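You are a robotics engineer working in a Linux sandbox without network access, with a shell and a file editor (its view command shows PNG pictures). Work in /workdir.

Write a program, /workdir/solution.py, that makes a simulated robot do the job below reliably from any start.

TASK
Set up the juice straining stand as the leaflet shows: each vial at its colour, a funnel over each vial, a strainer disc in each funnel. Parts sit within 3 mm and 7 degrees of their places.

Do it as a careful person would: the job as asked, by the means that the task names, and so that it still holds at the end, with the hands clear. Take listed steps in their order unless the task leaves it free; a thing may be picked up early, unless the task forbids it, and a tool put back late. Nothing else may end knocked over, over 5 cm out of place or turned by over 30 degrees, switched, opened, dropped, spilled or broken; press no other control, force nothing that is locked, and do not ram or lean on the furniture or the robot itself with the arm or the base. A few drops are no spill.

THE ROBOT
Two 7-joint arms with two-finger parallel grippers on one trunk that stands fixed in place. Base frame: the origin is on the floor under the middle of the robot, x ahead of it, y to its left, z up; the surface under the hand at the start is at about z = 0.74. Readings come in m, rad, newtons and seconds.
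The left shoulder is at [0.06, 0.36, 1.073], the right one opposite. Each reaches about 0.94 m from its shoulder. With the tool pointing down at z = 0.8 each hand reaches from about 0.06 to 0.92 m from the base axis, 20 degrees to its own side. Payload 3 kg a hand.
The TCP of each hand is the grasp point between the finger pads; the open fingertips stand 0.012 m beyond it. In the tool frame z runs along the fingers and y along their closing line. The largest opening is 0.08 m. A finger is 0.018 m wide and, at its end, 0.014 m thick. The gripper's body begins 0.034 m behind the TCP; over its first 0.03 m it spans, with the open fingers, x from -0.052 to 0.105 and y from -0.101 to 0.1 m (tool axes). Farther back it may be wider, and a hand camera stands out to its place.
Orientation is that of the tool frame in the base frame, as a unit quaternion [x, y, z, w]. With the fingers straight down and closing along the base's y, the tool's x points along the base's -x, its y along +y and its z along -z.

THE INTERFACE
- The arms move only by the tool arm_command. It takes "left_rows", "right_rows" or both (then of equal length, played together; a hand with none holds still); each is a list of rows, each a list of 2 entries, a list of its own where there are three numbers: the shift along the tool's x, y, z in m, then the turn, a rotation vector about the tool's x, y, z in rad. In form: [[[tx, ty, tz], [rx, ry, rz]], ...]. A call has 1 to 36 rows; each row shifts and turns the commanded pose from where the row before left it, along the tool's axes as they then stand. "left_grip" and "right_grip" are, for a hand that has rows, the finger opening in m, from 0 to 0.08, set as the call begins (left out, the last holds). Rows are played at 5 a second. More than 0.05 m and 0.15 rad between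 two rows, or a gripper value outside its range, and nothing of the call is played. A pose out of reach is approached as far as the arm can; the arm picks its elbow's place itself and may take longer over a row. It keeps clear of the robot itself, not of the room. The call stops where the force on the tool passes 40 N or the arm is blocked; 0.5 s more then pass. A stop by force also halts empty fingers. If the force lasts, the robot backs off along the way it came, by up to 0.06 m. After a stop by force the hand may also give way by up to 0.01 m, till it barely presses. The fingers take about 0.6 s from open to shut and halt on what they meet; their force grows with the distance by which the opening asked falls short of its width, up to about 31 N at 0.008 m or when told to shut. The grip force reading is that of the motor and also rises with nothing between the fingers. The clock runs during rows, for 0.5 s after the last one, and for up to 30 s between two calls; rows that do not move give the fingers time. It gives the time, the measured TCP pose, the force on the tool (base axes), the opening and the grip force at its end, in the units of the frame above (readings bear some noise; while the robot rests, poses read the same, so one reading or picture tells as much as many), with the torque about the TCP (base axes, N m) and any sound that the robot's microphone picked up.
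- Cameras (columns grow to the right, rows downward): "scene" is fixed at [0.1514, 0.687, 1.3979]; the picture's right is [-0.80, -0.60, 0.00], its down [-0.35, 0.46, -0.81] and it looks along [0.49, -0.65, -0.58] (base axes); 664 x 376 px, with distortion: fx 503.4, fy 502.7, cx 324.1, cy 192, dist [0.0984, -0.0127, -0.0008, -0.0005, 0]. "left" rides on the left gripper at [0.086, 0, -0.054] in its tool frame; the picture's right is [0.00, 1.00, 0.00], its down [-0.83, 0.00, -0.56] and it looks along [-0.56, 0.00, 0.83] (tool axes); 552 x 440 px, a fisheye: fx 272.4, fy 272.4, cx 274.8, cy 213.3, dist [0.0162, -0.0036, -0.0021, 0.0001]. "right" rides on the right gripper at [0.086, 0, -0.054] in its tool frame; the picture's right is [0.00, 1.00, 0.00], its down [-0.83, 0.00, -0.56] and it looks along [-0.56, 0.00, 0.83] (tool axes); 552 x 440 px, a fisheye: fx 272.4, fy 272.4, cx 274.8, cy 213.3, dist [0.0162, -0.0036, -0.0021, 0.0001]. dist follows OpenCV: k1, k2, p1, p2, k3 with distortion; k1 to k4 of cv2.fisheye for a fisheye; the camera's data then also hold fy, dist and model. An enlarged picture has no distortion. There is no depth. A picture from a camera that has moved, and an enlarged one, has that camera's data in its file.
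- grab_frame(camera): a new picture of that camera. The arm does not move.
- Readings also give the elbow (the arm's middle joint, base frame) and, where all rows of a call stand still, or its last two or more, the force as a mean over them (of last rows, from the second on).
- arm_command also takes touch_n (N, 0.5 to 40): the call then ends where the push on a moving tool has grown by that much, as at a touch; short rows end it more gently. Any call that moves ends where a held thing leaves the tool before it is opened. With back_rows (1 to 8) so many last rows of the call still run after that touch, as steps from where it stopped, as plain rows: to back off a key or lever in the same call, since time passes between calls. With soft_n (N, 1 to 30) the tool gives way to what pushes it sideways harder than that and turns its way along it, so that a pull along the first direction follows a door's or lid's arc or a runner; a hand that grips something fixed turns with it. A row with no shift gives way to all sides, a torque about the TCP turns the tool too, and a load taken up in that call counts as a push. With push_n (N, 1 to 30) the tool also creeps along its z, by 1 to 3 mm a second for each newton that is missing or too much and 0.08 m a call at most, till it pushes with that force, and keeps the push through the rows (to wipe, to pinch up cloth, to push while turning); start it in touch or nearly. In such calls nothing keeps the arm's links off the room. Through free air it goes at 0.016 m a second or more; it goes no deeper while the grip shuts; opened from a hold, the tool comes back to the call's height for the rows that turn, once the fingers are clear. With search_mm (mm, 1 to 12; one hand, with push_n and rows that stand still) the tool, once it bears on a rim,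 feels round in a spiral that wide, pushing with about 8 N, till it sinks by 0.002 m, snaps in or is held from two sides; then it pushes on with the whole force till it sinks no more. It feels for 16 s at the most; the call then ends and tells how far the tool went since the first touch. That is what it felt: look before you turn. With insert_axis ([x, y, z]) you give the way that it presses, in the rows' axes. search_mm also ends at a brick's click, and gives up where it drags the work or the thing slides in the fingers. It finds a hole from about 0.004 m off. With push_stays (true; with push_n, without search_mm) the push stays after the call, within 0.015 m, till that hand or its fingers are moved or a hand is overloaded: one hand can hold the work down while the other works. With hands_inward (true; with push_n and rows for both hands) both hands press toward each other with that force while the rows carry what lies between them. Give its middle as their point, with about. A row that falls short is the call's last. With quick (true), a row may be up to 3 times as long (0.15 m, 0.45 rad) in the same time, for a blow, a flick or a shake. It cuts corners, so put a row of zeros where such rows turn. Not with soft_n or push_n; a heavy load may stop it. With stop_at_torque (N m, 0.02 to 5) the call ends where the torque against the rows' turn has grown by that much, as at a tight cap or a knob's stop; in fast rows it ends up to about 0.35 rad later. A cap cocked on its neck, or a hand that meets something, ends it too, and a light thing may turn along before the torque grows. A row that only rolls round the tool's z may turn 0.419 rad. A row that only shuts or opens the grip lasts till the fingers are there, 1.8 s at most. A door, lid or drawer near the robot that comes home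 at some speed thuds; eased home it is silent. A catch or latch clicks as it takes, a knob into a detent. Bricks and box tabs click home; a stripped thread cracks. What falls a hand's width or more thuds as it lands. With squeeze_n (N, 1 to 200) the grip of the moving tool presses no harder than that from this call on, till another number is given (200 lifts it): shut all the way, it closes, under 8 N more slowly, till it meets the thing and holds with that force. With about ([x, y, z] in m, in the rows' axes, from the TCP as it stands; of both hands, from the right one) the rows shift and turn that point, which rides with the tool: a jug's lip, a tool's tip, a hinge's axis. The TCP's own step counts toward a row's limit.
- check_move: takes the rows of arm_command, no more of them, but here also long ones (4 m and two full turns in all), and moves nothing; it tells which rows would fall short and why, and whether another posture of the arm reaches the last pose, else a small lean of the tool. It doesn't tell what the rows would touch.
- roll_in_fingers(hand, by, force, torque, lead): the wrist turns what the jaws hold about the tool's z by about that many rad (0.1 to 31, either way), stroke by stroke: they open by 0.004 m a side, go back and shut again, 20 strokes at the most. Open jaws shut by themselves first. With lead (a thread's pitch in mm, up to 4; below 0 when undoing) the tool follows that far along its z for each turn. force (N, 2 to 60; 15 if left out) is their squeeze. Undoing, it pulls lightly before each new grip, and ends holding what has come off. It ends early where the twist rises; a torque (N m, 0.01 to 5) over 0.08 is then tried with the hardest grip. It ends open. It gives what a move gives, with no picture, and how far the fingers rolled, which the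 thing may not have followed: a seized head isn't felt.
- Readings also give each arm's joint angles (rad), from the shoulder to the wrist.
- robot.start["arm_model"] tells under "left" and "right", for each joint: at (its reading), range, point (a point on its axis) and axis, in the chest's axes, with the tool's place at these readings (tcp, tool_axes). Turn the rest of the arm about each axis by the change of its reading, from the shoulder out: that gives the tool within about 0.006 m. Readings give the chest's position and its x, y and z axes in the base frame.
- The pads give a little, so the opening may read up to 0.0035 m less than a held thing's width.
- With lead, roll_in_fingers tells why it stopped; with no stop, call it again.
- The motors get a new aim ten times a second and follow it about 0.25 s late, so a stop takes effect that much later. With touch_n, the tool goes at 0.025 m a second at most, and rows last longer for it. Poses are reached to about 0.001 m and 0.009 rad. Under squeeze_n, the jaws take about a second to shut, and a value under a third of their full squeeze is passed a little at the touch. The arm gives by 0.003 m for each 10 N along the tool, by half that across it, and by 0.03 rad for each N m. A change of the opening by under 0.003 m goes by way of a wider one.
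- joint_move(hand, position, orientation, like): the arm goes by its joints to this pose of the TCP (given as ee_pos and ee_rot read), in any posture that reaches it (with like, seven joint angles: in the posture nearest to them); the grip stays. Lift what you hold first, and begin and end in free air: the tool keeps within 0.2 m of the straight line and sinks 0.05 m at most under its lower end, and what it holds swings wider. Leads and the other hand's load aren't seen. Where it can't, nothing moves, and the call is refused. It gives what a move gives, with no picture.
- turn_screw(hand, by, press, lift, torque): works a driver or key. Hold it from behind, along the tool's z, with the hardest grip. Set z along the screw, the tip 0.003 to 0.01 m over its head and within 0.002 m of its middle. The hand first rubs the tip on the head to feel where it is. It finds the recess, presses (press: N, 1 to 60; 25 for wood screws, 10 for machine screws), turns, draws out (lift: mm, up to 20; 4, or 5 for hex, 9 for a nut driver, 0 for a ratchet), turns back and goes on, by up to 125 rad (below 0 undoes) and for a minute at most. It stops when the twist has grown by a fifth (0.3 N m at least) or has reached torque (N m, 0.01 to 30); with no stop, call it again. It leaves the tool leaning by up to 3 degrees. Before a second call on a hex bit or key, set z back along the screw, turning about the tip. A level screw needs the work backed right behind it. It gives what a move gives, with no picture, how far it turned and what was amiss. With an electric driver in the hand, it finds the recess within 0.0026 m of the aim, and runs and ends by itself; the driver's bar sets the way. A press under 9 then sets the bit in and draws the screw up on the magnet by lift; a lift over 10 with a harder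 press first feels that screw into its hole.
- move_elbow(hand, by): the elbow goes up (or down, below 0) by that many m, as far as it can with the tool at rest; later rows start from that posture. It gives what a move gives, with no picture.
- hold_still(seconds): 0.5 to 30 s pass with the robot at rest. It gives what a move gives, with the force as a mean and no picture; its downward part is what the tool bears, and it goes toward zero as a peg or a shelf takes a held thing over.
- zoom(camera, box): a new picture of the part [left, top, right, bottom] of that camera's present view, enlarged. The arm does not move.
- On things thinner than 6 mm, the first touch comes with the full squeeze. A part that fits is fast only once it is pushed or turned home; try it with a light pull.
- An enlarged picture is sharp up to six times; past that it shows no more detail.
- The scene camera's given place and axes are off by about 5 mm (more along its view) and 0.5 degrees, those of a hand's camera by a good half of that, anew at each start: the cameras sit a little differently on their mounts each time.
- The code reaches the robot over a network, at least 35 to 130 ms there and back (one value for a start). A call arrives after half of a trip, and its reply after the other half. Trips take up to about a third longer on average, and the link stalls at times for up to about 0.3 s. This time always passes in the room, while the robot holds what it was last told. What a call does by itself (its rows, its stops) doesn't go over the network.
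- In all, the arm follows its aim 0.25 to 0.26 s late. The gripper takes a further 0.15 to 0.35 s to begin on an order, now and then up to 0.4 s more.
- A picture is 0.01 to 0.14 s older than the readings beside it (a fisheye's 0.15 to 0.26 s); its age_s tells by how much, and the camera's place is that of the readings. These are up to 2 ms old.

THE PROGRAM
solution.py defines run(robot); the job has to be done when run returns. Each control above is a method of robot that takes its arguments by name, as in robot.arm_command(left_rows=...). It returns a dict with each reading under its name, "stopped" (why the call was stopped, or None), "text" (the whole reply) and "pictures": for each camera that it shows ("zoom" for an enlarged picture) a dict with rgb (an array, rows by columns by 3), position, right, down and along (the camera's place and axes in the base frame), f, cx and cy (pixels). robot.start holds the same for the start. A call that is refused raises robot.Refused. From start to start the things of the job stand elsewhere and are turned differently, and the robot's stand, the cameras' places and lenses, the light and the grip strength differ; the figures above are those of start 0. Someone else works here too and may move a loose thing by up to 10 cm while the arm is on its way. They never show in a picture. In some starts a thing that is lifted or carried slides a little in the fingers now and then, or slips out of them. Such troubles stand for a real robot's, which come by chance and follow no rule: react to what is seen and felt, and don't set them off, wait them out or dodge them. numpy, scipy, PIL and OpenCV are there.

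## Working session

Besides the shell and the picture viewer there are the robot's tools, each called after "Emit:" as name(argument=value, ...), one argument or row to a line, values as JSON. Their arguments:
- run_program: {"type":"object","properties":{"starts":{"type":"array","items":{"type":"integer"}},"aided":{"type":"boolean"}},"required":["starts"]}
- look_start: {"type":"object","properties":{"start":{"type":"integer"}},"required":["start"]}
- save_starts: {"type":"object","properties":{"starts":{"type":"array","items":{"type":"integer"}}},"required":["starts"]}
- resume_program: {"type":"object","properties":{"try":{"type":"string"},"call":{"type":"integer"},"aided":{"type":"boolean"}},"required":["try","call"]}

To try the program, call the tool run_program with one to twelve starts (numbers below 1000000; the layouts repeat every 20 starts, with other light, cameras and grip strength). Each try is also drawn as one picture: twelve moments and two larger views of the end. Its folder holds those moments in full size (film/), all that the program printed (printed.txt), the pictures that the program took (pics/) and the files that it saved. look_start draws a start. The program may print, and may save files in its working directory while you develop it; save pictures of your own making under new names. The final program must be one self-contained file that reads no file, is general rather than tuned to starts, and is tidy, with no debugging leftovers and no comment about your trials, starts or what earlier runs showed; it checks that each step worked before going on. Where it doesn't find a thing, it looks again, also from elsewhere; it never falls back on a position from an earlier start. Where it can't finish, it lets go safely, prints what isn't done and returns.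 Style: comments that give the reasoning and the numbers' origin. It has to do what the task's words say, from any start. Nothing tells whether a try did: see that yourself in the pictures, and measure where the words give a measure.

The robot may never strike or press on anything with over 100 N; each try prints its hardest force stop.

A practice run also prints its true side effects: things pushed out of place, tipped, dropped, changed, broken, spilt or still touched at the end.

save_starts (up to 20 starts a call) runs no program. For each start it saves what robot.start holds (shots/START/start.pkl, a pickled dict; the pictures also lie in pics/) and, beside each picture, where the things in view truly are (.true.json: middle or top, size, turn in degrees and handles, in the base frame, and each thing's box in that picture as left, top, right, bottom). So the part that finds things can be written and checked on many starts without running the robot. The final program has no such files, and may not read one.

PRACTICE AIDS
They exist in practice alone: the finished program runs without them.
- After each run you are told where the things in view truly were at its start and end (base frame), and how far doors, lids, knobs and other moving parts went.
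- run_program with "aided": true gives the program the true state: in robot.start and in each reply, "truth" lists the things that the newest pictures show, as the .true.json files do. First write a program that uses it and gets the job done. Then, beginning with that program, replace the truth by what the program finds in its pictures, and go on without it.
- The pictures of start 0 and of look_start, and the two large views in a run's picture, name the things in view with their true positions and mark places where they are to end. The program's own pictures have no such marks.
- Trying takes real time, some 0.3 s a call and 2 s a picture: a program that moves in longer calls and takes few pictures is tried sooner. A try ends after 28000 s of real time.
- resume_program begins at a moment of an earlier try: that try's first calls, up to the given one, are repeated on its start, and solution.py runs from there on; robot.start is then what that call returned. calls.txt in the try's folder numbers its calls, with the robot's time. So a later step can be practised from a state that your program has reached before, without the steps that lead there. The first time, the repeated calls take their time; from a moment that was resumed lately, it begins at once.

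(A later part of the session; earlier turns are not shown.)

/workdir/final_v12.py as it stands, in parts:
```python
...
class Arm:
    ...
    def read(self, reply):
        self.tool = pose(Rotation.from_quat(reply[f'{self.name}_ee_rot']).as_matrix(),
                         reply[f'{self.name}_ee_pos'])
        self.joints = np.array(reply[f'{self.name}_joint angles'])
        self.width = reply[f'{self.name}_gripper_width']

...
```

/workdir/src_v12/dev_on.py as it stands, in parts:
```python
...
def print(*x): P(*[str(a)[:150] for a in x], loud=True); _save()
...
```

Emit:
resume_program(
  try="036_start347",
  call=396,
)

```text
start 347: the program ran to its end; ended at 730 s after 0 calls; force stops 1, the hardest at 40 N; side effects: strain funnel is still touched; picture: runs/037_start347/film.png
truly, at the start (base frame, m): pillar middle [0.537, 0.395, 0.786], turned -111.0 degrees; pillar middle [0.47, 0.351, 0.786], turned -70.0 degrees; bridge bar middle [0.501, 0.107, 0.746], turned -88.0 degrees; red vial middle [0.722, 0.506, 0.771], turned 168.0 degrees; filter funnel middle [0.61, -0.164, 0.778], turned -90.0 degrees; strainer disc middle [0.521, -0.143, 0.762], turned -93.0 degrees; yellow vial middle [0.672, 0.327, 0.771], turned -82.0 degrees; filter funnel middle [0.61, -0.22, 0.778], turned -90.0 degrees; strainer disc middle [0.537, -0.252, 0.762], turned -109.0 degrees; green vial middle [0.506, 0.447, 0.771], turned 81.0 degrees; filter funnel middle [0.61, -0.276, 0.778], turned -90.0 degrees; strainer disc middle [0.497, -0.393, 0.762], turned -144.0 degrees; blue vial middle [0.586, 0.371, 0.771], turned 128.0 degrees; filter funnel middle [0.67, -0.192, 0.778], turned -90.0 degrees; strainer disc middle [0.451, -0.226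, 0.762], turned 125.0 degrees; purple vial middle [0.668, 0.468, 0.771], turned -46.0 degrees
truly, at the end (base frame, m): pillar middle [0.609, 0.258, 0.795], turned -111.0 degrees; pillar middle [0.609, -0.058, 0.795], turned -71.0 degrees; bridge bar middle [0.609, 0.099, 0.83], turned -90.0 degrees; red vial middle [0.61, 0.211, 0.779], turned 168.0 degrees; filter funnel middle [0.608, 0.211, 0.836], turned -112.0 degrees; strainer disc middle [0.521, -0.143, 0.762], turned -93.0 degrees; yellow vial middle [0.608, 0.156, 0.779], turned -84.0 degrees; filter funnel middle [0.608, 0.042, 0.836], turned -89.0 degrees; strainer disc middle [0.537, -0.252, 0.762], turned -109.0 degrees; green vial middle [0.609, 0.101, 0.779], turned 80.0 degrees; filter funnel middle [0.608, 0.156, 0.836], turned -96.0 degrees; strainer disc middle [0.497, -0.393, 0.762], turned -144.0 degrees; blue vial middle [0.61, 0.045, 0.779], turned 157.0 degrees; filter funnel middle [0.609, 0.1, 0.836], turned -96.0 degrees; strainer disc middle [0.451, -0.226, 0.762], turned 125.0 degrees; purple vial middle [0.609, -0.012, 0.779], turned -121.0 degrees
time_s: 729.9
right_ee_pos: [0.6085, 0.0436, 0.8616]
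right_ee_rot: [-0.51, 0.86, -0.006, 0.0]
right_wrist_force: [1.6, -1.2, 5.5]
right_mean force: [-0.23, 0.85, 5.5]
right_ft_torque: [-0.08, -0.1, 0.02]
right_gripper_width: 0.0416
right_finger_force: 21.2
right_joint angles: [0.4, 0.677, 0.274, 1.669, -0.248, 0.831, -0.286]
right_elbow: [0.2928, -0.2373, 1.2696]
right joints allow a turn about the tool's z of: [2.967, -3.665]
the right tool went since the first touch: [-0.0023, 0.0002, -0.0003]
head pan, tilt: [0.077, 0.852]
stops so far: 1, the hardest at 40 N
```

```bash
cd /workdir; cp final_v12.py solution.py; md5sum solution.py
```

```text
0e6822e9c8172517e8fe3351f8a7077f  solution.py
```

```bash
cd /workdir; cat > solution.py <<'E'
def run(robot):
    print('\n'.join(l for l in robot.start['text'].splitlines() if not l.startswith(('right', 'chest'))))
E
```

```text
(no output)
```

Emit:
resume_program(
  try="036_start347",
  call=180,
)

```text
start 347: the program ran to its end; ended at 358 s after 0 calls; force stops 0; side effects: strain vial blue is still touched; picture: runs/038_start347/film.png
truly, at the start (base frame, m): pillar middle [0.537, 0.395, 0.786], turned -111.0 degrees; pillar middle [0.47, 0.351, 0.786], turned -70.0 degrees; bridge bar middle [0.501, 0.107, 0.746], turned -88.0 degrees; red vial middle [0.722, 0.506, 0.771], turned 168.0 degrees; filter funnel middle [0.61, -0.164, 0.778], turned -90.0 degrees; strainer disc middle [0.521, -0.143, 0.762], turned -93.0 degrees; yellow vial middle [0.672, 0.327, 0.771], turned -82.0 degrees; filter funnel middle [0.61, -0.22, 0.778], turned -90.0 degrees; strainer disc middle [0.537, -0.252, 0.762], turned -109.0 degrees; green vial middle [0.506, 0.447, 0.771], turned 81.0 degrees; filter funnel middle [0.61, -0.276, 0.778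], turned -90.0 degrees; strainer disc middle [0.497, -0.393, 0.762], turned -144.0 degrees; blue vial middle [0.586, 0.371, 0.771], turned 128.0 degrees; filter funnel middle [0.67, -0.192, 0.778], turned -90.0 degrees; strainer disc middle [0.451, -0.226, 0.762], turned 125.0 degrees; purple vial middle [0.668, 0.468, 0.771], turned -46.0 degrees
truly, at the end (base frame, m): pillar middle [0.537, 0.395, 0.786], turned -111.0 degrees; pillar middle [0.47, 0.351, 0.786], turned -70.0 degrees; bridge bar middle [0.455, 0.15, 0.746], turned -90.0 degrees; red vial middle [0.61, 0.211, 0.779], turned 168.0 degrees; filter funnel middle [0.61, -0.164, 0.778], turned -90.0 degrees; strainer disc middle [0.521, -0.143, 0.762], turned -93.0 degrees; yellow vial middle [0.672, 0.327, 0.771], turned -82.0 degrees; filter funnel middle [0.61, -0.22, 0.778], turned -90.0 degrees; strainer disc middle [0.537, -0.252, 0.762], turned -109.0 degrees; green vial middle [0.506, 0.447, 0.771], turned 81.0 degrees; filter funnel middle [0.61, -0.276, 0.778], turned -90.0 degrees; strainer disc middle [0.497, -0.393, 0.762], turned -144.0 degrees; blue vial middle [0.61, 0.043, 0.779], turned 158.0 degrees; filter funnel middle [0.67, -0.192, 0.778], turned -90.0 degrees; strainer disc middle [0.451, -0.226, 0.762], turned 125.0 degrees; purple vial middle [0.609, -0.012, 0.779], turned -121.0 degrees
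time_s: 357.6
left_ee_pos: [0.6105, 0.0432, 0.8013]
left_ee_rot: [0.924, 0.382, 0.006, -0.008]
left_wrist_force: [-0.7, 0.4, 0.4]
left_mean force: [-0.7, -1.08, 4.82]
left_ft_torque: [-0.04, 0.02, 0.0]
left_gripper_width: 0.0276
left_finger_force: 22.1
left_joint angles: [0.279, 0.675, 0.255, 1.859, -0.297, 0.649, -1.639]
left_elbow: [0.3072, 0.2679, 1.2708]
left joints allow a turn about the tool's z of: [2.269, -4.363]
the left tool went since the first touch: [0.0015, -0.0011, 0.0001]
head pan, tilt: [0.077, 0.852]
stopped in row 5 (left hand): it sank and bears again, or is held from two sides; the commanded pose is now the measured one
```

```bash
cd /workdir; cp final_v12.py solution.py; md5sum solution.py
```

```text
0e6822e9c8172517e8fe3351f8a7077f  solution.py
```

```bash
cd /workdir; cat > solution.py <<'E'
def run(robot):
    print('\n'.join(l for l in robot.start['text'].splitlines() if not l.startswith(('left', 'chest'))))
E
```

```text
(no output)
```

Emit:
resume_program(
  try="036_start347",
  call=395,
)

```text
start 347: the program ran to its end; ended at 713 s after 0 calls; force stops 0; side effects: strain funnel is still touched; picture: runs/039_start347/film.png
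truly, at the start (base frame, m): pillar middle [0.537, 0.395, 0.786], turned -111.0 degrees; pillar middle [0.47, 0.351, 0.786], turned -70.0 degrees; bridge bar middle [0.501, 0.107, 0.746], turned -88.0 degrees; red vial middle [0.722, 0.506, 0.771], turned 168.0 degrees; filter funnel middle [0.61, -0.164, 0.778], turned -90.0 degrees; strainer disc middle [0.521, -0.143, 0.762], turned -93.0 degrees; yellow vial middle [0.672, 0.327, 0.771], turned -82.0 degrees; filter funnel middle [0.61, -0.22, 0.778], turned -90.0 degrees; strainer disc middle [0.537, -0.252, 0.762], turned -109.0 degrees; green vial middle [0.506, 0.447, 0.771], turned 81.0 degrees; filter funnel middle [0.61, -0.276, 0.778], turned -90.0 degrees; strainer disc middle [0.497, -0.393, 0.762], turned -144.0 degrees; blue vial middle [0.586, 0.371, 0.771], turned 128.0 degrees; filter funnel middle [0.67, -0.192, 0.778], turned -90.0 degrees; strainer disc middle [0.451, -0.226, 0.762], turned 125.0 degrees; purple vial middle [0.668, 0.468, 0.771], turned -46.0 degrees
truly, at the end (base frame, m): pillar middle [0.616, 0.303, 0.762], turned 114.0 degrees; pillar middle [0.47, 0.351, 0.786], turned -70.0 degrees; bridge bar middle [0.455, 0.15, 0.746], turned -90.0 degrees; red vial middle [0.609, 0.212, 0.779], turned 168.0 degrees; filter funnel middle [0.609, 0.213, 0.81], turned -104.0 degrees; strainer disc middle [0.521, -0.143, 0.762], turned -93.0 degrees; yellow vial middle [0.672, 0.327, 0.771], turned -82.0 degrees; filter funnel middle [0.607, 0.04, 0.815], turned -90.0 degrees; strainer disc middle [0.537, -0.252, 0.762], turned -109.0 degrees; green vial middle [0.503, 0.42, 0.771], turned 83.0 degrees; filter funnel middle [0.608, 0.155, 0.776], turned -90.0 degrees; strainer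 disc middle [0.497, -0.393, 0.762], turned -144.0 degrees; blue vial middle [0.609, 0.043, 0.78], turned 157.0 degrees; filter funnel middle [0.609, 0.1, 0.776], turned -90.0 degrees; strainer disc middle [0.451, -0.226, 0.762], turned 125.0 degrees; purple vial middle [0.609, -0.012, 0.779], turned -121.0 degrees
time_s: 713.0
right_ee_pos: [0.6088, 0.0428, 0.8361]
right_ee_rot: [-0.502, 0.865, -0.007, -0.005]
right_wrist_force: [-0.4, 0.1, -1.2]
right_ft_torque: [0.0, -0.02, 0.01]
right_gripper_width: 0.0417
right_finger_force: 22.2
right_joint angles: [0.41, 0.724, 0.26, 1.656, -0.257, 0.806, -0.264]
right_elbow: [0.2991, -0.2349, 1.2574]
right joints allow a turn about the tool's z of: [2.967, -3.665]
head pan, tilt: [0.077, 0.852]
```

```bash
cd /workdir; cp final_v12.py solution.py; md5sum solution.py
```

```text
0e6822e9c8172517e8fe3351f8a7077f  solution.py
```

Emit:
run_program(
  starts=[352,353,354,355,356,357,358,359],
)

```text
start 352: the program ran to its end; ended at 927 s after 507 calls; force stops 0; side effects: none; picture: runs/040_start352/film.png
truly, at the start (base frame, m): pillar middle [0.516, 0.292, 0.786], turned -77.0 degrees; pillar middle [0.444, 0.34, 0.786], turned -56.0 degrees; bridge bar middle [0.467, 0.045, 0.746], turned -95.0 degrees; red vial middle [0.6, 0.376, 0.771], turned 24.0 degrees; filter funnel middle [0.61, -0.214, 0.778], turned -90.0 degrees; strainer disc middle [0.555, -0.195, 0.762], turned -96.0 degrees; yellow vial middle [0.725, 0.222, 0.771], turned 8.0 degrees; filter funnel middle [0.61, -0.27, 0.778], turned -90.0 degrees; strainer disc middle [0.552, -0.281, 0.762], turned -70.0 degrees; green vial middle [0.548, 0.479, 0.771], turned -17.0 degrees; filter funnel middle [0.61, -0.326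, 0.778], turned -90.0 degrees; strainer disc middle [0.457, -0.349, 0.762], turned 50.0 degrees; blue vial middle [0.693, 0.27, 0.771], turned 177.0 degrees; filter funnel middle [0.801, -0.216, 0.768], turned -124.0 degrees; strainer disc middle [0.451, -0.213, 0.762], turned 112.0 degrees; purple vial middle [0.58, 0.31, 0.771], turned 142.0 degrees
truly, at the end (base frame, m): pillar middle [0.609, -0.108, 0.794], turned -76.0 degrees; pillar middle [0.609, 0.208, 0.794], turned -56.0 degrees; bridge bar middle [0.609, 0.049, 0.83], turned -90.0 degrees; red vial middle [0.609, 0.161, 0.779], turned 9.0 degrees; filter funnel middle [0.609, 0.049, 0.836], turned -90.0 degrees; strainer disc middle [0.61, -0.062, 0.862], turned -95.0 degrees; yellow vial middle [0.609, 0.105, 0.779], turned 17.0 degrees; filter funnel middle [0.61, -0.007, 0.836], turned -90.0 degrees; strainer disc middle [0.609, 0.105, 0.862], turned -70.0 degrees; green vial middle [0.609, 0.049, 0.779], turned -20.0 degrees; filter funnel middle [0.608, 0.105, 0.836], turned -90.0 degrees; strainer disc middle [0.61, -0.007, 0.862], turned 50.0 degrees; blue vial middle [0.61, -0.007, 0.779], turned -168.0 degrees; filter funnel middle [0.609, -0.063, 0.836], turned -124.0 degrees; strainer disc middle [0.609, 0.161, 0.862], turned 110.0 degrees; purple vial middle [0.609, -0.063, 0.779], turned 139.0 degrees
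Taking stock: a funnel is not where it was.
The stand is set up.

start 353: the program ran to its end; ended at 897 s after 493 calls; force stops 0; side effects: none; picture: runs/040_start353/film.png
truly, at the start (base frame, m): pillar middle [0.572, 0.217, 0.786], turned -73.0 degrees; pillar middle [0.497, 0.354, 0.786], turned -98.0 degrees; bridge bar middle [0.77, 0.162, 0.746], turned -92.0 degrees; red vial middle [0.624, 0.385, 0.771], turned -157.0 degrees; filter funnel middle [0.656, -0.162, 0.761], turned 6.0 degrees; strainer disc middle [0.549, -0.084, 0.762], turned 96.0 degrees; yellow vial middle [0.689, 0.28, 0.771], turned -117.0 degrees; filter funnel middle [0.66, -0.27, 0.778], turned -90.0 degrees; strainer disc middle [0.518, -0.145, 0.762], turned -98.0 degrees; green vial middle [0.678, 0.568, 0.771], turned 33.0 degrees; filter funnel middle [0.706, -0.406, 0.768], turned 92.0 degrees; strainer disc middle [0.604, -0.363, 0.762], turned 37.0 degrees; blue vial middle [0.514, 0.283, 0.771], turned 143.0 degrees; filter funnel middle [0.773, -0.204, 0.757], turned -88.0 degrees; strainer disc middle [0.542, -0.234, 0.762], turned -86.0 degrees; purple vial middle [0.678, 0.344, 0.771], turned -177.0 degrees
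truly, at the end (base frame, m): pillar middle [0.659, 0.208, 0.794], turned -73.0 degrees; pillar middle [0.659, -0.108, 0.794], turned -98.0 degrees; bridge bar middle [0.659, 0.049, 0.83], turned -90.0 degrees; red vial middle [0.658, 0.162, 0.779], turned -157.0 degrees; filter funnel middle [0.658, 0.105, 0.836], turned 16.0 degrees; strainer disc middle [0.658, 0.161, 0.862], turned 100.0 degrees; yellow vial middle [0.658, 0.105, 0.779], turned -116.0 degrees; filter funnel middle [0.658, 0.049, 0.836], turned -88.0 degrees; strainer disc middle [0.659, 0.105, 0.862], turned -100.0 degrees; green vial middle [0.659, 0.049, 0.779], turned 32.0 degrees; filter funnel middle [0.658, -0.007, 0.836], turned 92.0 degrees; strainer disc middle [0.658, 0.05, 0.862], turned 41.0 degrees; blue vial middle [0.659, -0.007, 0.779], turned 144.0 degrees; filter funnel middle [0.658, 0.162, 0.836], turned -105.0 degrees; strainer disc middle [0.658, -0.006, 0.862], turned -86.0 degrees; purple vial middle [0.658, -0.063, 0.779], turned -178.0 degrees
The stand is set up.

start 354: the program ran to its end; ended at 1185 s after 591 calls; force stops 0; side effects: none; picture: runs/040_start354/film.png
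truly, at the start (base frame, m): pillar middle [0.399, 0.36, 0.786], turned -115.0 degrees; pillar middle [0.393, 0.451, 0.786], turned -117.0 degrees; bridge bar middle [0.364, 0.128, 0.746], turned -85.0 degrees; red vial middle [0.493, 0.388, 0.771], turned -6.0 degrees; filter funnel middle [0.51, -0.164, 0.778], turned -90.0 degrees; strainer disc middle [0.428, -0.124, 0.762], turned -85.0 degrees; yellow vial middle [0.614, 0.245, 0.771], turned 13.0 degrees; filter funnel middle [0.444, -0.289, 0.768], turned 33.0 degrees; strainer disc middle [0.416, -0.204, 0.762], turned -78.0 degrees; green vial middle [0.558, 0.45, 0.771], turned 13.0 degrees; filter funnel middle [0.416, -0.401, 0.768], turned 72.0 degrees; strainer disc middle [0.379, -0.316, 0.762], turned 86.0 degrees; blue vial middle [0.522, 0.334, 0.771], turned 153.0 degrees; filter funnel middle [0.57, -0.192, 0.778], turned -90.0 degrees; strainer disc middle [0.355, -0.186, 0.762], turned -5.0 degrees; purple vial middle [0.703, 0.375, 0.771], turned -158.0 degrees
truly, at the end (base frame, m): pillar middle [0.509, -0.058, 0.794], turned -131.0 degrees; pillar middle [0.509, 0.258, 0.794], turned -117.0 degrees; bridge bar middle [0.509, 0.099, 0.83], turned -90.0 degrees; red vial middle [0.508, 0.213, 0.779], turned -6.0 degrees; filter funnel middle [0.51, 0.211, 0.836], turned -88.0 degrees; strainer disc middle [0.509, -0.013, 0.862], turned 154.0 degrees; yellow vial middle [0.509, 0.156, 0.779], turned 13.0 degrees; filter funnel middle [0.509, 0.043, 0.836], turned 46.0 degrees; strainer disc middle [0.509, 0.156, 0.862], turned -77.0 degrees; green vial middle [0.508, 0.099, 0.779], turned 13.0 degrees; filter funnel middle [0.51, -0.012, 0.836], turned 77.0 degrees; strainer disc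 middle [0.509, 0.1, 0.862], turned 87.0 degrees; blue vial middle [0.508, 0.045, 0.779], turned 154.0 degrees; filter funnel middle [0.509, 0.155, 0.836], turned -98.0 degrees; strainer disc middle [0.51, 0.211, 0.862], turned 20.0 degrees; purple vial middle [0.509, -0.011, 0.779], turned -158.0 degrees
Taking stock: the left hand did not arrive: stopped in row 7 (left hand): the held thing left the tool; the commanded pose is now the measured one.
The stand is set up.

start 355: the program ran to its end; ended at 847 s after 498 calls; force stops 0; side effects: none; picture: runs/040_start355/film.png
truly, at the start (base frame, m): pillar middle [0.525, 0.338, 0.786], turned -89.0 degrees; pillar middle [0.674, 0.341, 0.786], turned -53.0 degrees; bridge bar middle [0.524, 0.08, 0.746], turned -92.0 degrees; red vial middle [0.648, 0.403, 0.771], turned 29.0 degrees; filter funnel middle [0.66, -0.164, 0.778], turned -90.0 degrees; strainer disc middle [0.59, -0.126, 0.762], turned -91.0 degrees; yellow vial middle [0.766, 0.188, 0.771], turned 100.0 degrees; filter funnel middle [0.66, -0.22, 0.778], turned -90.0 degrees; strainer disc middle [0.596, -0.202, 0.762], turned 67.0 degrees; green vial middle [0.647, 0.473, 0.771], turned -107.0 degrees; filter funnel middle [0.66, -0.276, 0.778], turned -90.0 degrees; strainer disc middle [0.652, -0.414, 0.762], turned -145.0 degrees; blue vial middle [0.523, 0.287, 0.771], turned 103.0 degrees; filter funnel middle [0.72, -0.192, 0.778], turned -90.0 degrees; strainer disc middle [0.527, -0.183, 0.762], turned -103.0 degrees; purple vial middle [0.893, 0.251, 0.771], turned 69.0 degrees
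truly, at the end (base frame, m): pillar middle [0.659, 0.257, 0.794], turned -89.0 degrees; pillar middle [0.659, -0.059, 0.794], turned -54.0 degrees; bridge bar middle [0.659, 0.099, 0.83], turned -90.0 degrees; red vial middle [0.658, 0.212, 0.779], turned 29.0 degrees; filter funnel middle [0.659, 0.21, 0.836], turned -105.0 degrees; strainer disc middle [0.659, 0.21, 0.862], turned -92.0 degrees; yellow vial middle [0.658, 0.157, 0.779], turned 100.0 degrees; filter funnel middle [0.659, 0.043, 0.836], turned -90.0 degrees; strainer disc middle [0.66, 0.042, 0.862], turned 70.0 degrees; green vial middle [0.658, 0.101, 0.779], turned -108.0 degrees; filter funnel middle [0.658, 0.154, 0.836], turned -90.0 degrees; strainer disc middle [0.66, -0.013, 0.862], turned -140.0 degrees; blue vial middle [0.658, 0.045, 0.779], turned 103.0 degrees; filter funnel middle [0.659, 0.099, 0.836], turned -90.0 degrees; strainer disc middle [0.659, 0.154, 0.862], turned -103.0 degrees; purple vial middle [0.659, -0.012, 0.779], turned 38.0 degrees
The stand is set up.

start 356: the program ran to its end; ended at 941 s after 540 calls; force stops 0; side effects: none; picture: runs/040_start356/film.png
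truly, at the start (base frame, m): pillar middle [0.518, 0.311, 0.786], turned -126.0 degrees; pillar middle [0.485, 0.368, 0.786], turned -91.0 degrees; bridge bar middle [0.458, 0.057, 0.746], turned -90.0 degrees; red vial middle [0.663, 0.362, 0.771], turned 168.0 degrees; filter funnel middle [0.61, -0.164, 0.778], turned -90.0 degrees; strainer disc middle [0.556, -0.114, 0.762], turned -86.0 degrees; yellow vial middle [0.709, 0.252, 0.771], turned 52.0 degrees; filter funnel middle [0.61, -0.22, 0.778], turned -90.0 degrees; strainer disc middle [0.505, -0.227, 0.762], turned -55.0 degrees; green vial middle [0.663, 0.48, 0.771], turned -101.0 degrees; filter funnel middle [0.65, -0.375, 0.761], turned 178.0 degrees; strainer disc middle [0.561, -0.323, 0.762], turned 134.0 degrees; blue vial middle [0.585, 0.396, 0.771], turned -164.0 degrees; filter funnel middle [0.758, -0.163, 0.768], turned -76.0 degrees; strainer disc middle [0.471, -0.169, 0.762], turned -95.0 degrees; purple vial middle [0.798, 0.392, 0.771], turned 114.0 degrees
truly, at the end (base frame, m): pillar middle [0.609, -0.058, 0.794], turned -126.0 degrees; pillar middle [0.609, 0.258, 0.794], turned -92.0 degrees; bridge bar middle [0.609, 0.099, 0.83], turned -90.0 degrees; red vial middle [0.608, 0.212, 0.779], turned 168.0 degrees; filter funnel middle [0.61, 0.154, 0.836], turned -91.0 degrees; strainer disc middle [0.609, 0.044, 0.862], turned -86.0 degrees; yellow vial middle [0.609, 0.157, 0.779], turned 37.0 degrees; filter funnel middle [0.609, 0.044, 0.836], turned -86.0 degrees; strainer disc middle [0.609, 0.099, 0.862], turned -55.0 degrees; green vial middle [0.609, 0.1, 0.779], turned -100.0 degrees; filter funnel middle [0.609, 0.212, 0.836], turned 34.0 degrees; strainer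 disc middle [0.609, -0.012, 0.862], turned 134.0 degrees; blue vial middle [0.609, 0.043, 0.779], turned -167.0 degrees; filter funnel middle [0.609, 0.098, 0.836], turned -76.0 degrees; strainer disc middle [0.609, 0.213, 0.862], turned -94.0 degrees; purple vial middle [0.608, -0.011, 0.779], turned 99.0 degrees
Taking stock: a funnel is not where it was.
Taking stock: a disc is not where it was.
The stand is set up.

start 357: the program ran to its end; ended at 800 s after 487 calls; force stops 0; side effects: none; picture: runs/040_start357/film.png
truly, at the start (base frame, m): pillar middle [0.441, 0.277, 0.786], turned -116.0 degrees; pillar middle [0.489, 0.233, 0.786], turned -89.0 degrees; bridge bar middle [0.458, 0.031, 0.746], turned -92.0 degrees; red vial middle [0.526, 0.348, 0.771], turned -86.0 degrees; filter funnel middle [0.56, -0.214, 0.778], turned -90.0 degrees; strainer disc middle [0.426, -0.217, 0.762], turned -106.0 degrees; yellow vial middle [0.677, 0.211, 0.771], turned 59.0 degrees; filter funnel middle [0.56, -0.27, 0.778], turned -90.0 degrees; strainer disc middle [0.496, -0.254, 0.762], turned -117.0 degrees; green vial middle [0.452, 0.366, 0.771], turned 153.0 degrees; filter funnel middle [0.56, -0.326, 0.778], turned -90.0 degrees; strainer disc middle [0.474, -0.341, 0.762], turned -101.0 degrees; blue vial middle [0.585, 0.342, 0.771], turned -74.0 degrees; filter funnel middle [0.673, -0.14, 0.768], turned -123.0 degrees; strainer disc middle [0.37, -0.07, 0.762], turned 48.0 degrees; purple vial middle [0.669, 0.276, 0.771], turned 104.0 degrees
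truly, at the end (base frame, m): pillar middle [0.559, 0.208, 0.794], turned -116.0 degrees; pillar middle [0.559, -0.108, 0.794], turned -90.0 degrees; bridge bar middle [0.559, 0.05, 0.83], turned -90.0 degrees; red vial middle [0.558, 0.162, 0.779], turned -86.0 degrees; filter funnel middle [0.559, 0.106, 0.836], turned -91.0 degrees; strainer disc middle [0.559, 0.049, 0.862], turned -106.0 degrees; yellow vial middle [0.558, 0.105, 0.779], turned 59.0 degrees; filter funnel middle [0.559, 0.05, 0.836], turned -91.0 degrees; strainer disc middle [0.558, -0.007, 0.862], turned -116.0 degrees; green vial middle [0.558, 0.049, 0.779], turned 152.0 degrees; filter funnel middle [0.559, 0.161, 0.836], turned -90.0 degrees; strainer disc middle [0.559, -0.063, 0.862], turned -100.0 degrees; blue vial middle [0.558, -0.006, 0.779], turned -75.0 degrees; filter funnel middle [0.558, -0.007, 0.836], turned -123.0 degrees; strainer disc middle [0.56, 0.162, 0.862], turned 48.0 degrees; purple vial middle [0.558, -0.063, 0.779], turned 103.0 degrees
The stand is set up.

start 358: the program ran to its end; ended at 997 s after 578 calls; force stops 0; side effects: none; picture: runs/040_start358/film.png
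truly, at the start (base frame, m): pillar middle [0.454, 0.313, 0.786], turned -103.0 degrees; pillar middle [0.492, 0.367, 0.786], turned -78.0 degrees; bridge bar middle [0.517, 0.061, 0.746], turned -92.0 degrees; red vial middle [0.453, 0.252, 0.771], turned 22.0 degrees; filter funnel middle [0.61, -0.214, 0.778], turned -90.0 degrees; strainer disc middle [0.496, -0.192, 0.762], turned -114.0 degrees; yellow vial middle [0.749, 0.238, 0.771], turned 94.0 degrees; filter funnel middle [0.61, -0.27, 0.778], turned -90.0 degrees; strainer disc middle [0.505, -0.261, 0.762], turned -76.0 degrees; green vial middle [0.501, 0.476, 0.771], turned 1.0 degrees; filter funnel middle [0.564, -0.401, 0.768], turned 144.0 degrees; strainer disc middle [0.53, -0.321, 0.762], turned -92.0 degrees; blue vial middle [0.539, 0.349, 0.771], turned 56.0 degrees; filter funnel middle [0.67, -0.242, 0.778], turned -90.0 degrees; strainer disc middle [0.428, -0.024, 0.762], turned 133.0 degrees; purple vial middle [0.683, 0.425, 0.771], turned 15.0 degrees
truly, at the end (base frame, m): pillar middle [0.609, -0.109, 0.794], turned -103.0 degrees; pillar middle [0.609, 0.208, 0.794], turned -93.0 degrees; bridge bar middle [0.609, 0.05, 0.83], turned 90.0 degrees; red vial middle [0.609, 0.163, 0.779], turned 22.0 degrees; filter funnel middle [0.609, 0.05, 0.836], turned -88.0 degrees; strainer disc middle [0.608, 0.05, 0.862], turned -114.0 degrees; yellow vial middle [0.608, 0.105, 0.779], turned 94.0 degrees; filter funnel middle [0.608, -0.062, 0.836], turned -92.0 degrees; strainer disc middle [0.61, -0.006, 0.862], turned -75.0 degrees; green vial middle [0.608, 0.051, 0.779], turned 0.0 degrees; filter funnel middle [0.609, 0.161, 0.836], turned 57.0 degrees; strainer disc middle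 [0.609, -0.063, 0.862], turned -92.0 degrees; blue vial middle [0.608, -0.006, 0.779], turned 56.0 degrees; filter funnel middle [0.609, -0.006, 0.836], turned -75.0 degrees; strainer disc middle [0.609, 0.162, 0.862], turned 134.0 degrees; purple vial middle [0.609, -0.062, 0.779], turned 14.0 degrees
Taking stock: the pillar did not stay in its place.
Taking stock: a funnel is not where it was.
The stand is set up.

start 359: the program ran to its end; ended at 918 s after 506 calls; force stops 0; side effects: none; picture: runs/040_start359/film.png
truly, at the start (base frame, m): pillar middle [0.584, 0.391, 0.786], turned -82.0 degrees; pillar middle [0.562, 0.437, 0.786], turned -97.0 degrees; bridge bar middle [0.535, 0.124, 0.746], turned -92.0 degrees; red vial middle [0.723, 0.348, 0.771], turned 62.0 degrees; filter funnel middle [0.642, -0.111, 0.761], turned 71.0 degrees; strainer disc middle [0.579, -0.11, 0.762], turned -91.0 degrees; yellow vial middle [0.767, 0.26, 0.771], turned -118.0 degrees; filter funnel middle [0.66, -0.22, 0.778], turned -90.0 degrees; strainer disc middle [0.576, -0.164, 0.762], turned 167.0 degrees; green vial middle [0.639, 0.474, 0.771], turned 134.0 degrees; filter funnel middle [0.66, -0.276, 0.778], turned -90.0 degrees; strainer disc middle [0.624, -0.388, 0.762], turned -9.0 degrees; blue vial middle [0.658, 0.351, 0.771], turned 88.0 degrees; filter funnel middle [0.865, -0.179, 0.768], turned -175.0 degrees; strainer disc middle [0.511, -0.143, 0.762], turned -148.0 degrees; purple vial middle [0.678, 0.419, 0.771], turned 156.0 degrees
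truly, at the end (base frame, m): pillar middle [0.659, 0.258, 0.794], turned -82.0 degrees; pillar middle [0.659, -0.058, 0.794], turned -97.0 degrees; bridge bar middle [0.659, 0.099, 0.83], turned -90.0 degrees; red vial middle [0.658, 0.211, 0.779], turned 62.0 degrees; filter funnel middle [0.659, 0.212, 0.836], turned 52.0 degrees; strainer disc middle [0.659, 0.212, 0.862], turned -92.0 degrees; yellow vial middle [0.658, 0.155, 0.779], turned -118.0 degrees; filter funnel middle [0.659, 0.099, 0.836], turned -91.0 degrees; strainer disc middle [0.66, 0.1, 0.862], turned 167.0 degrees; green vial middle [0.659, 0.099, 0.779], turned 135.0 degrees; filter funnel middle [0.66, 0.156, 0.836], turned -91.0 degrees; strainer disc middle [0.658, 0.043, 0.862], turned -10.0 degrees; blue vial middle [0.658, 0.043, 0.779], turned 88.0 degrees; filter funnel middle [0.658, -0.014, 0.836], turned -135.0 degrees; strainer disc middle [0.659, 0.157, 0.862], turned -146.0 degrees; purple vial middle [0.658, -0.013, 0.779], turned 156.0 degrees
Taking stock: a bar is not where it was.
The stand is set up.
```

```bash
cd /workdir; md5sum solution.py final_v12.py runs/040_start359/solution.py; grep -c "left the tool" runs/036_*/printed.txt runs/040_*/printed.txt | grep -v ":0"; grep -H "did not stay" runs/036_*/printed.txt runs/040_*/printed.txt; grep -l "The stand is set up" runs/036_*/printed.txt runs/040_*/printed.txt | wc -l; python - <<'E'
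import cv2,glob,numpy as np
ims=[]
for d in sorted(glob.glob('runs/040_*')):
    f=sorted(glob.glob(d+'/pics/*.png'))[-1]; im=cv2.imread(f)[110:300,20:400]
    im=np.clip(im*(150/np.percentile(im,80)),0,255).astype(np.uint8)
    end=cv2.resize(cv2.imread(sorted(glob.glob(d+'/film/*.png'))[-1]),(380,215),interpolation=cv2.INTER_AREA)
    cv2.putText(im,d[-3:],(4,18),0,.6,(0,0,255),2); ims.append(np.vstack([im,end]))
cv2.imwrite('m.png',np.vstack([np.hstack(ims[i:i+4]) for i in range(0,8,4)]))
E
```

```text
0e6822e9c8172517e8fe3351f8a7077f  solution.py
0e6822e9c8172517e8fe3351f8a7077f  final_v12.py
0e6822e9c8172517e8fe3351f8a7077f  runs/040_start359/solution.py
runs/036_start340/printed.txt:1
runs/036_start343/printed.txt:2
runs/036_start344/printed.txt:1
runs/036_start345/printed.txt:2
runs/036_start347/printed.txt:4
runs/036_start350/printed.txt:2
runs/040_start354/printed.txt:1
runs/036_start344/printed.txt:Taking stock: the pillar did not stay in its place.
runs/036_start350/printed.txt:Taking stock: the disc did not stay in its place.
runs/040_start358/printed.txt:Taking stock: the pillar did not stay in its place.
20
```

View /workdir/m.png

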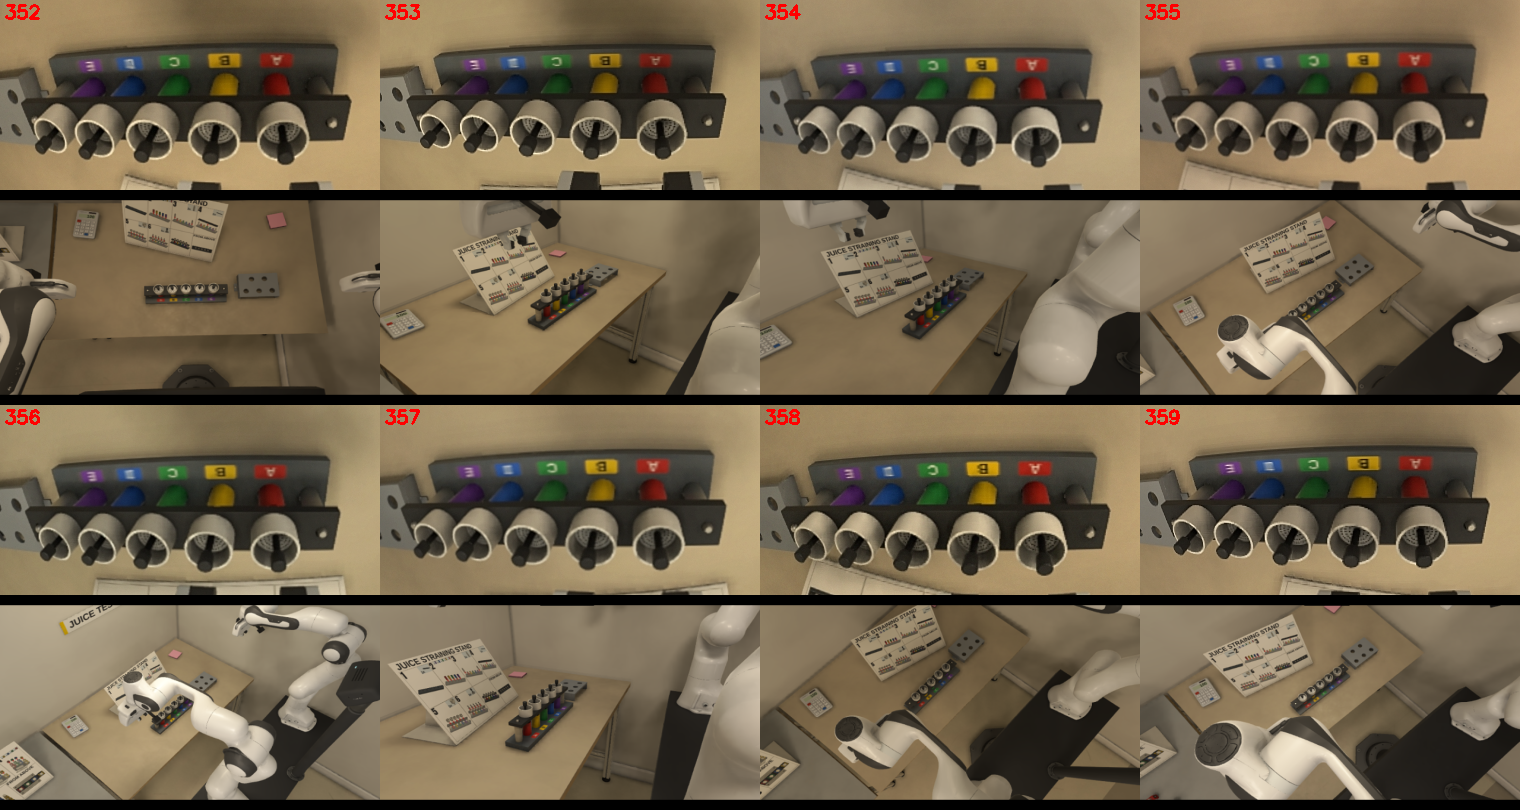

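```bash
cd /workdir && md5sum solution.py final_v12.py 2>/dev/null; python -c "import ast;ast.parse(open('solution.py').read());print('parses')"; wc -l solution.py
```

```text
0e6822e9c8172517e8fe3351f8a7077f  solution.py
0e6822e9c8172517e8fe3351f8a7077f  final_v12.py
parses
2368 solution.py
```

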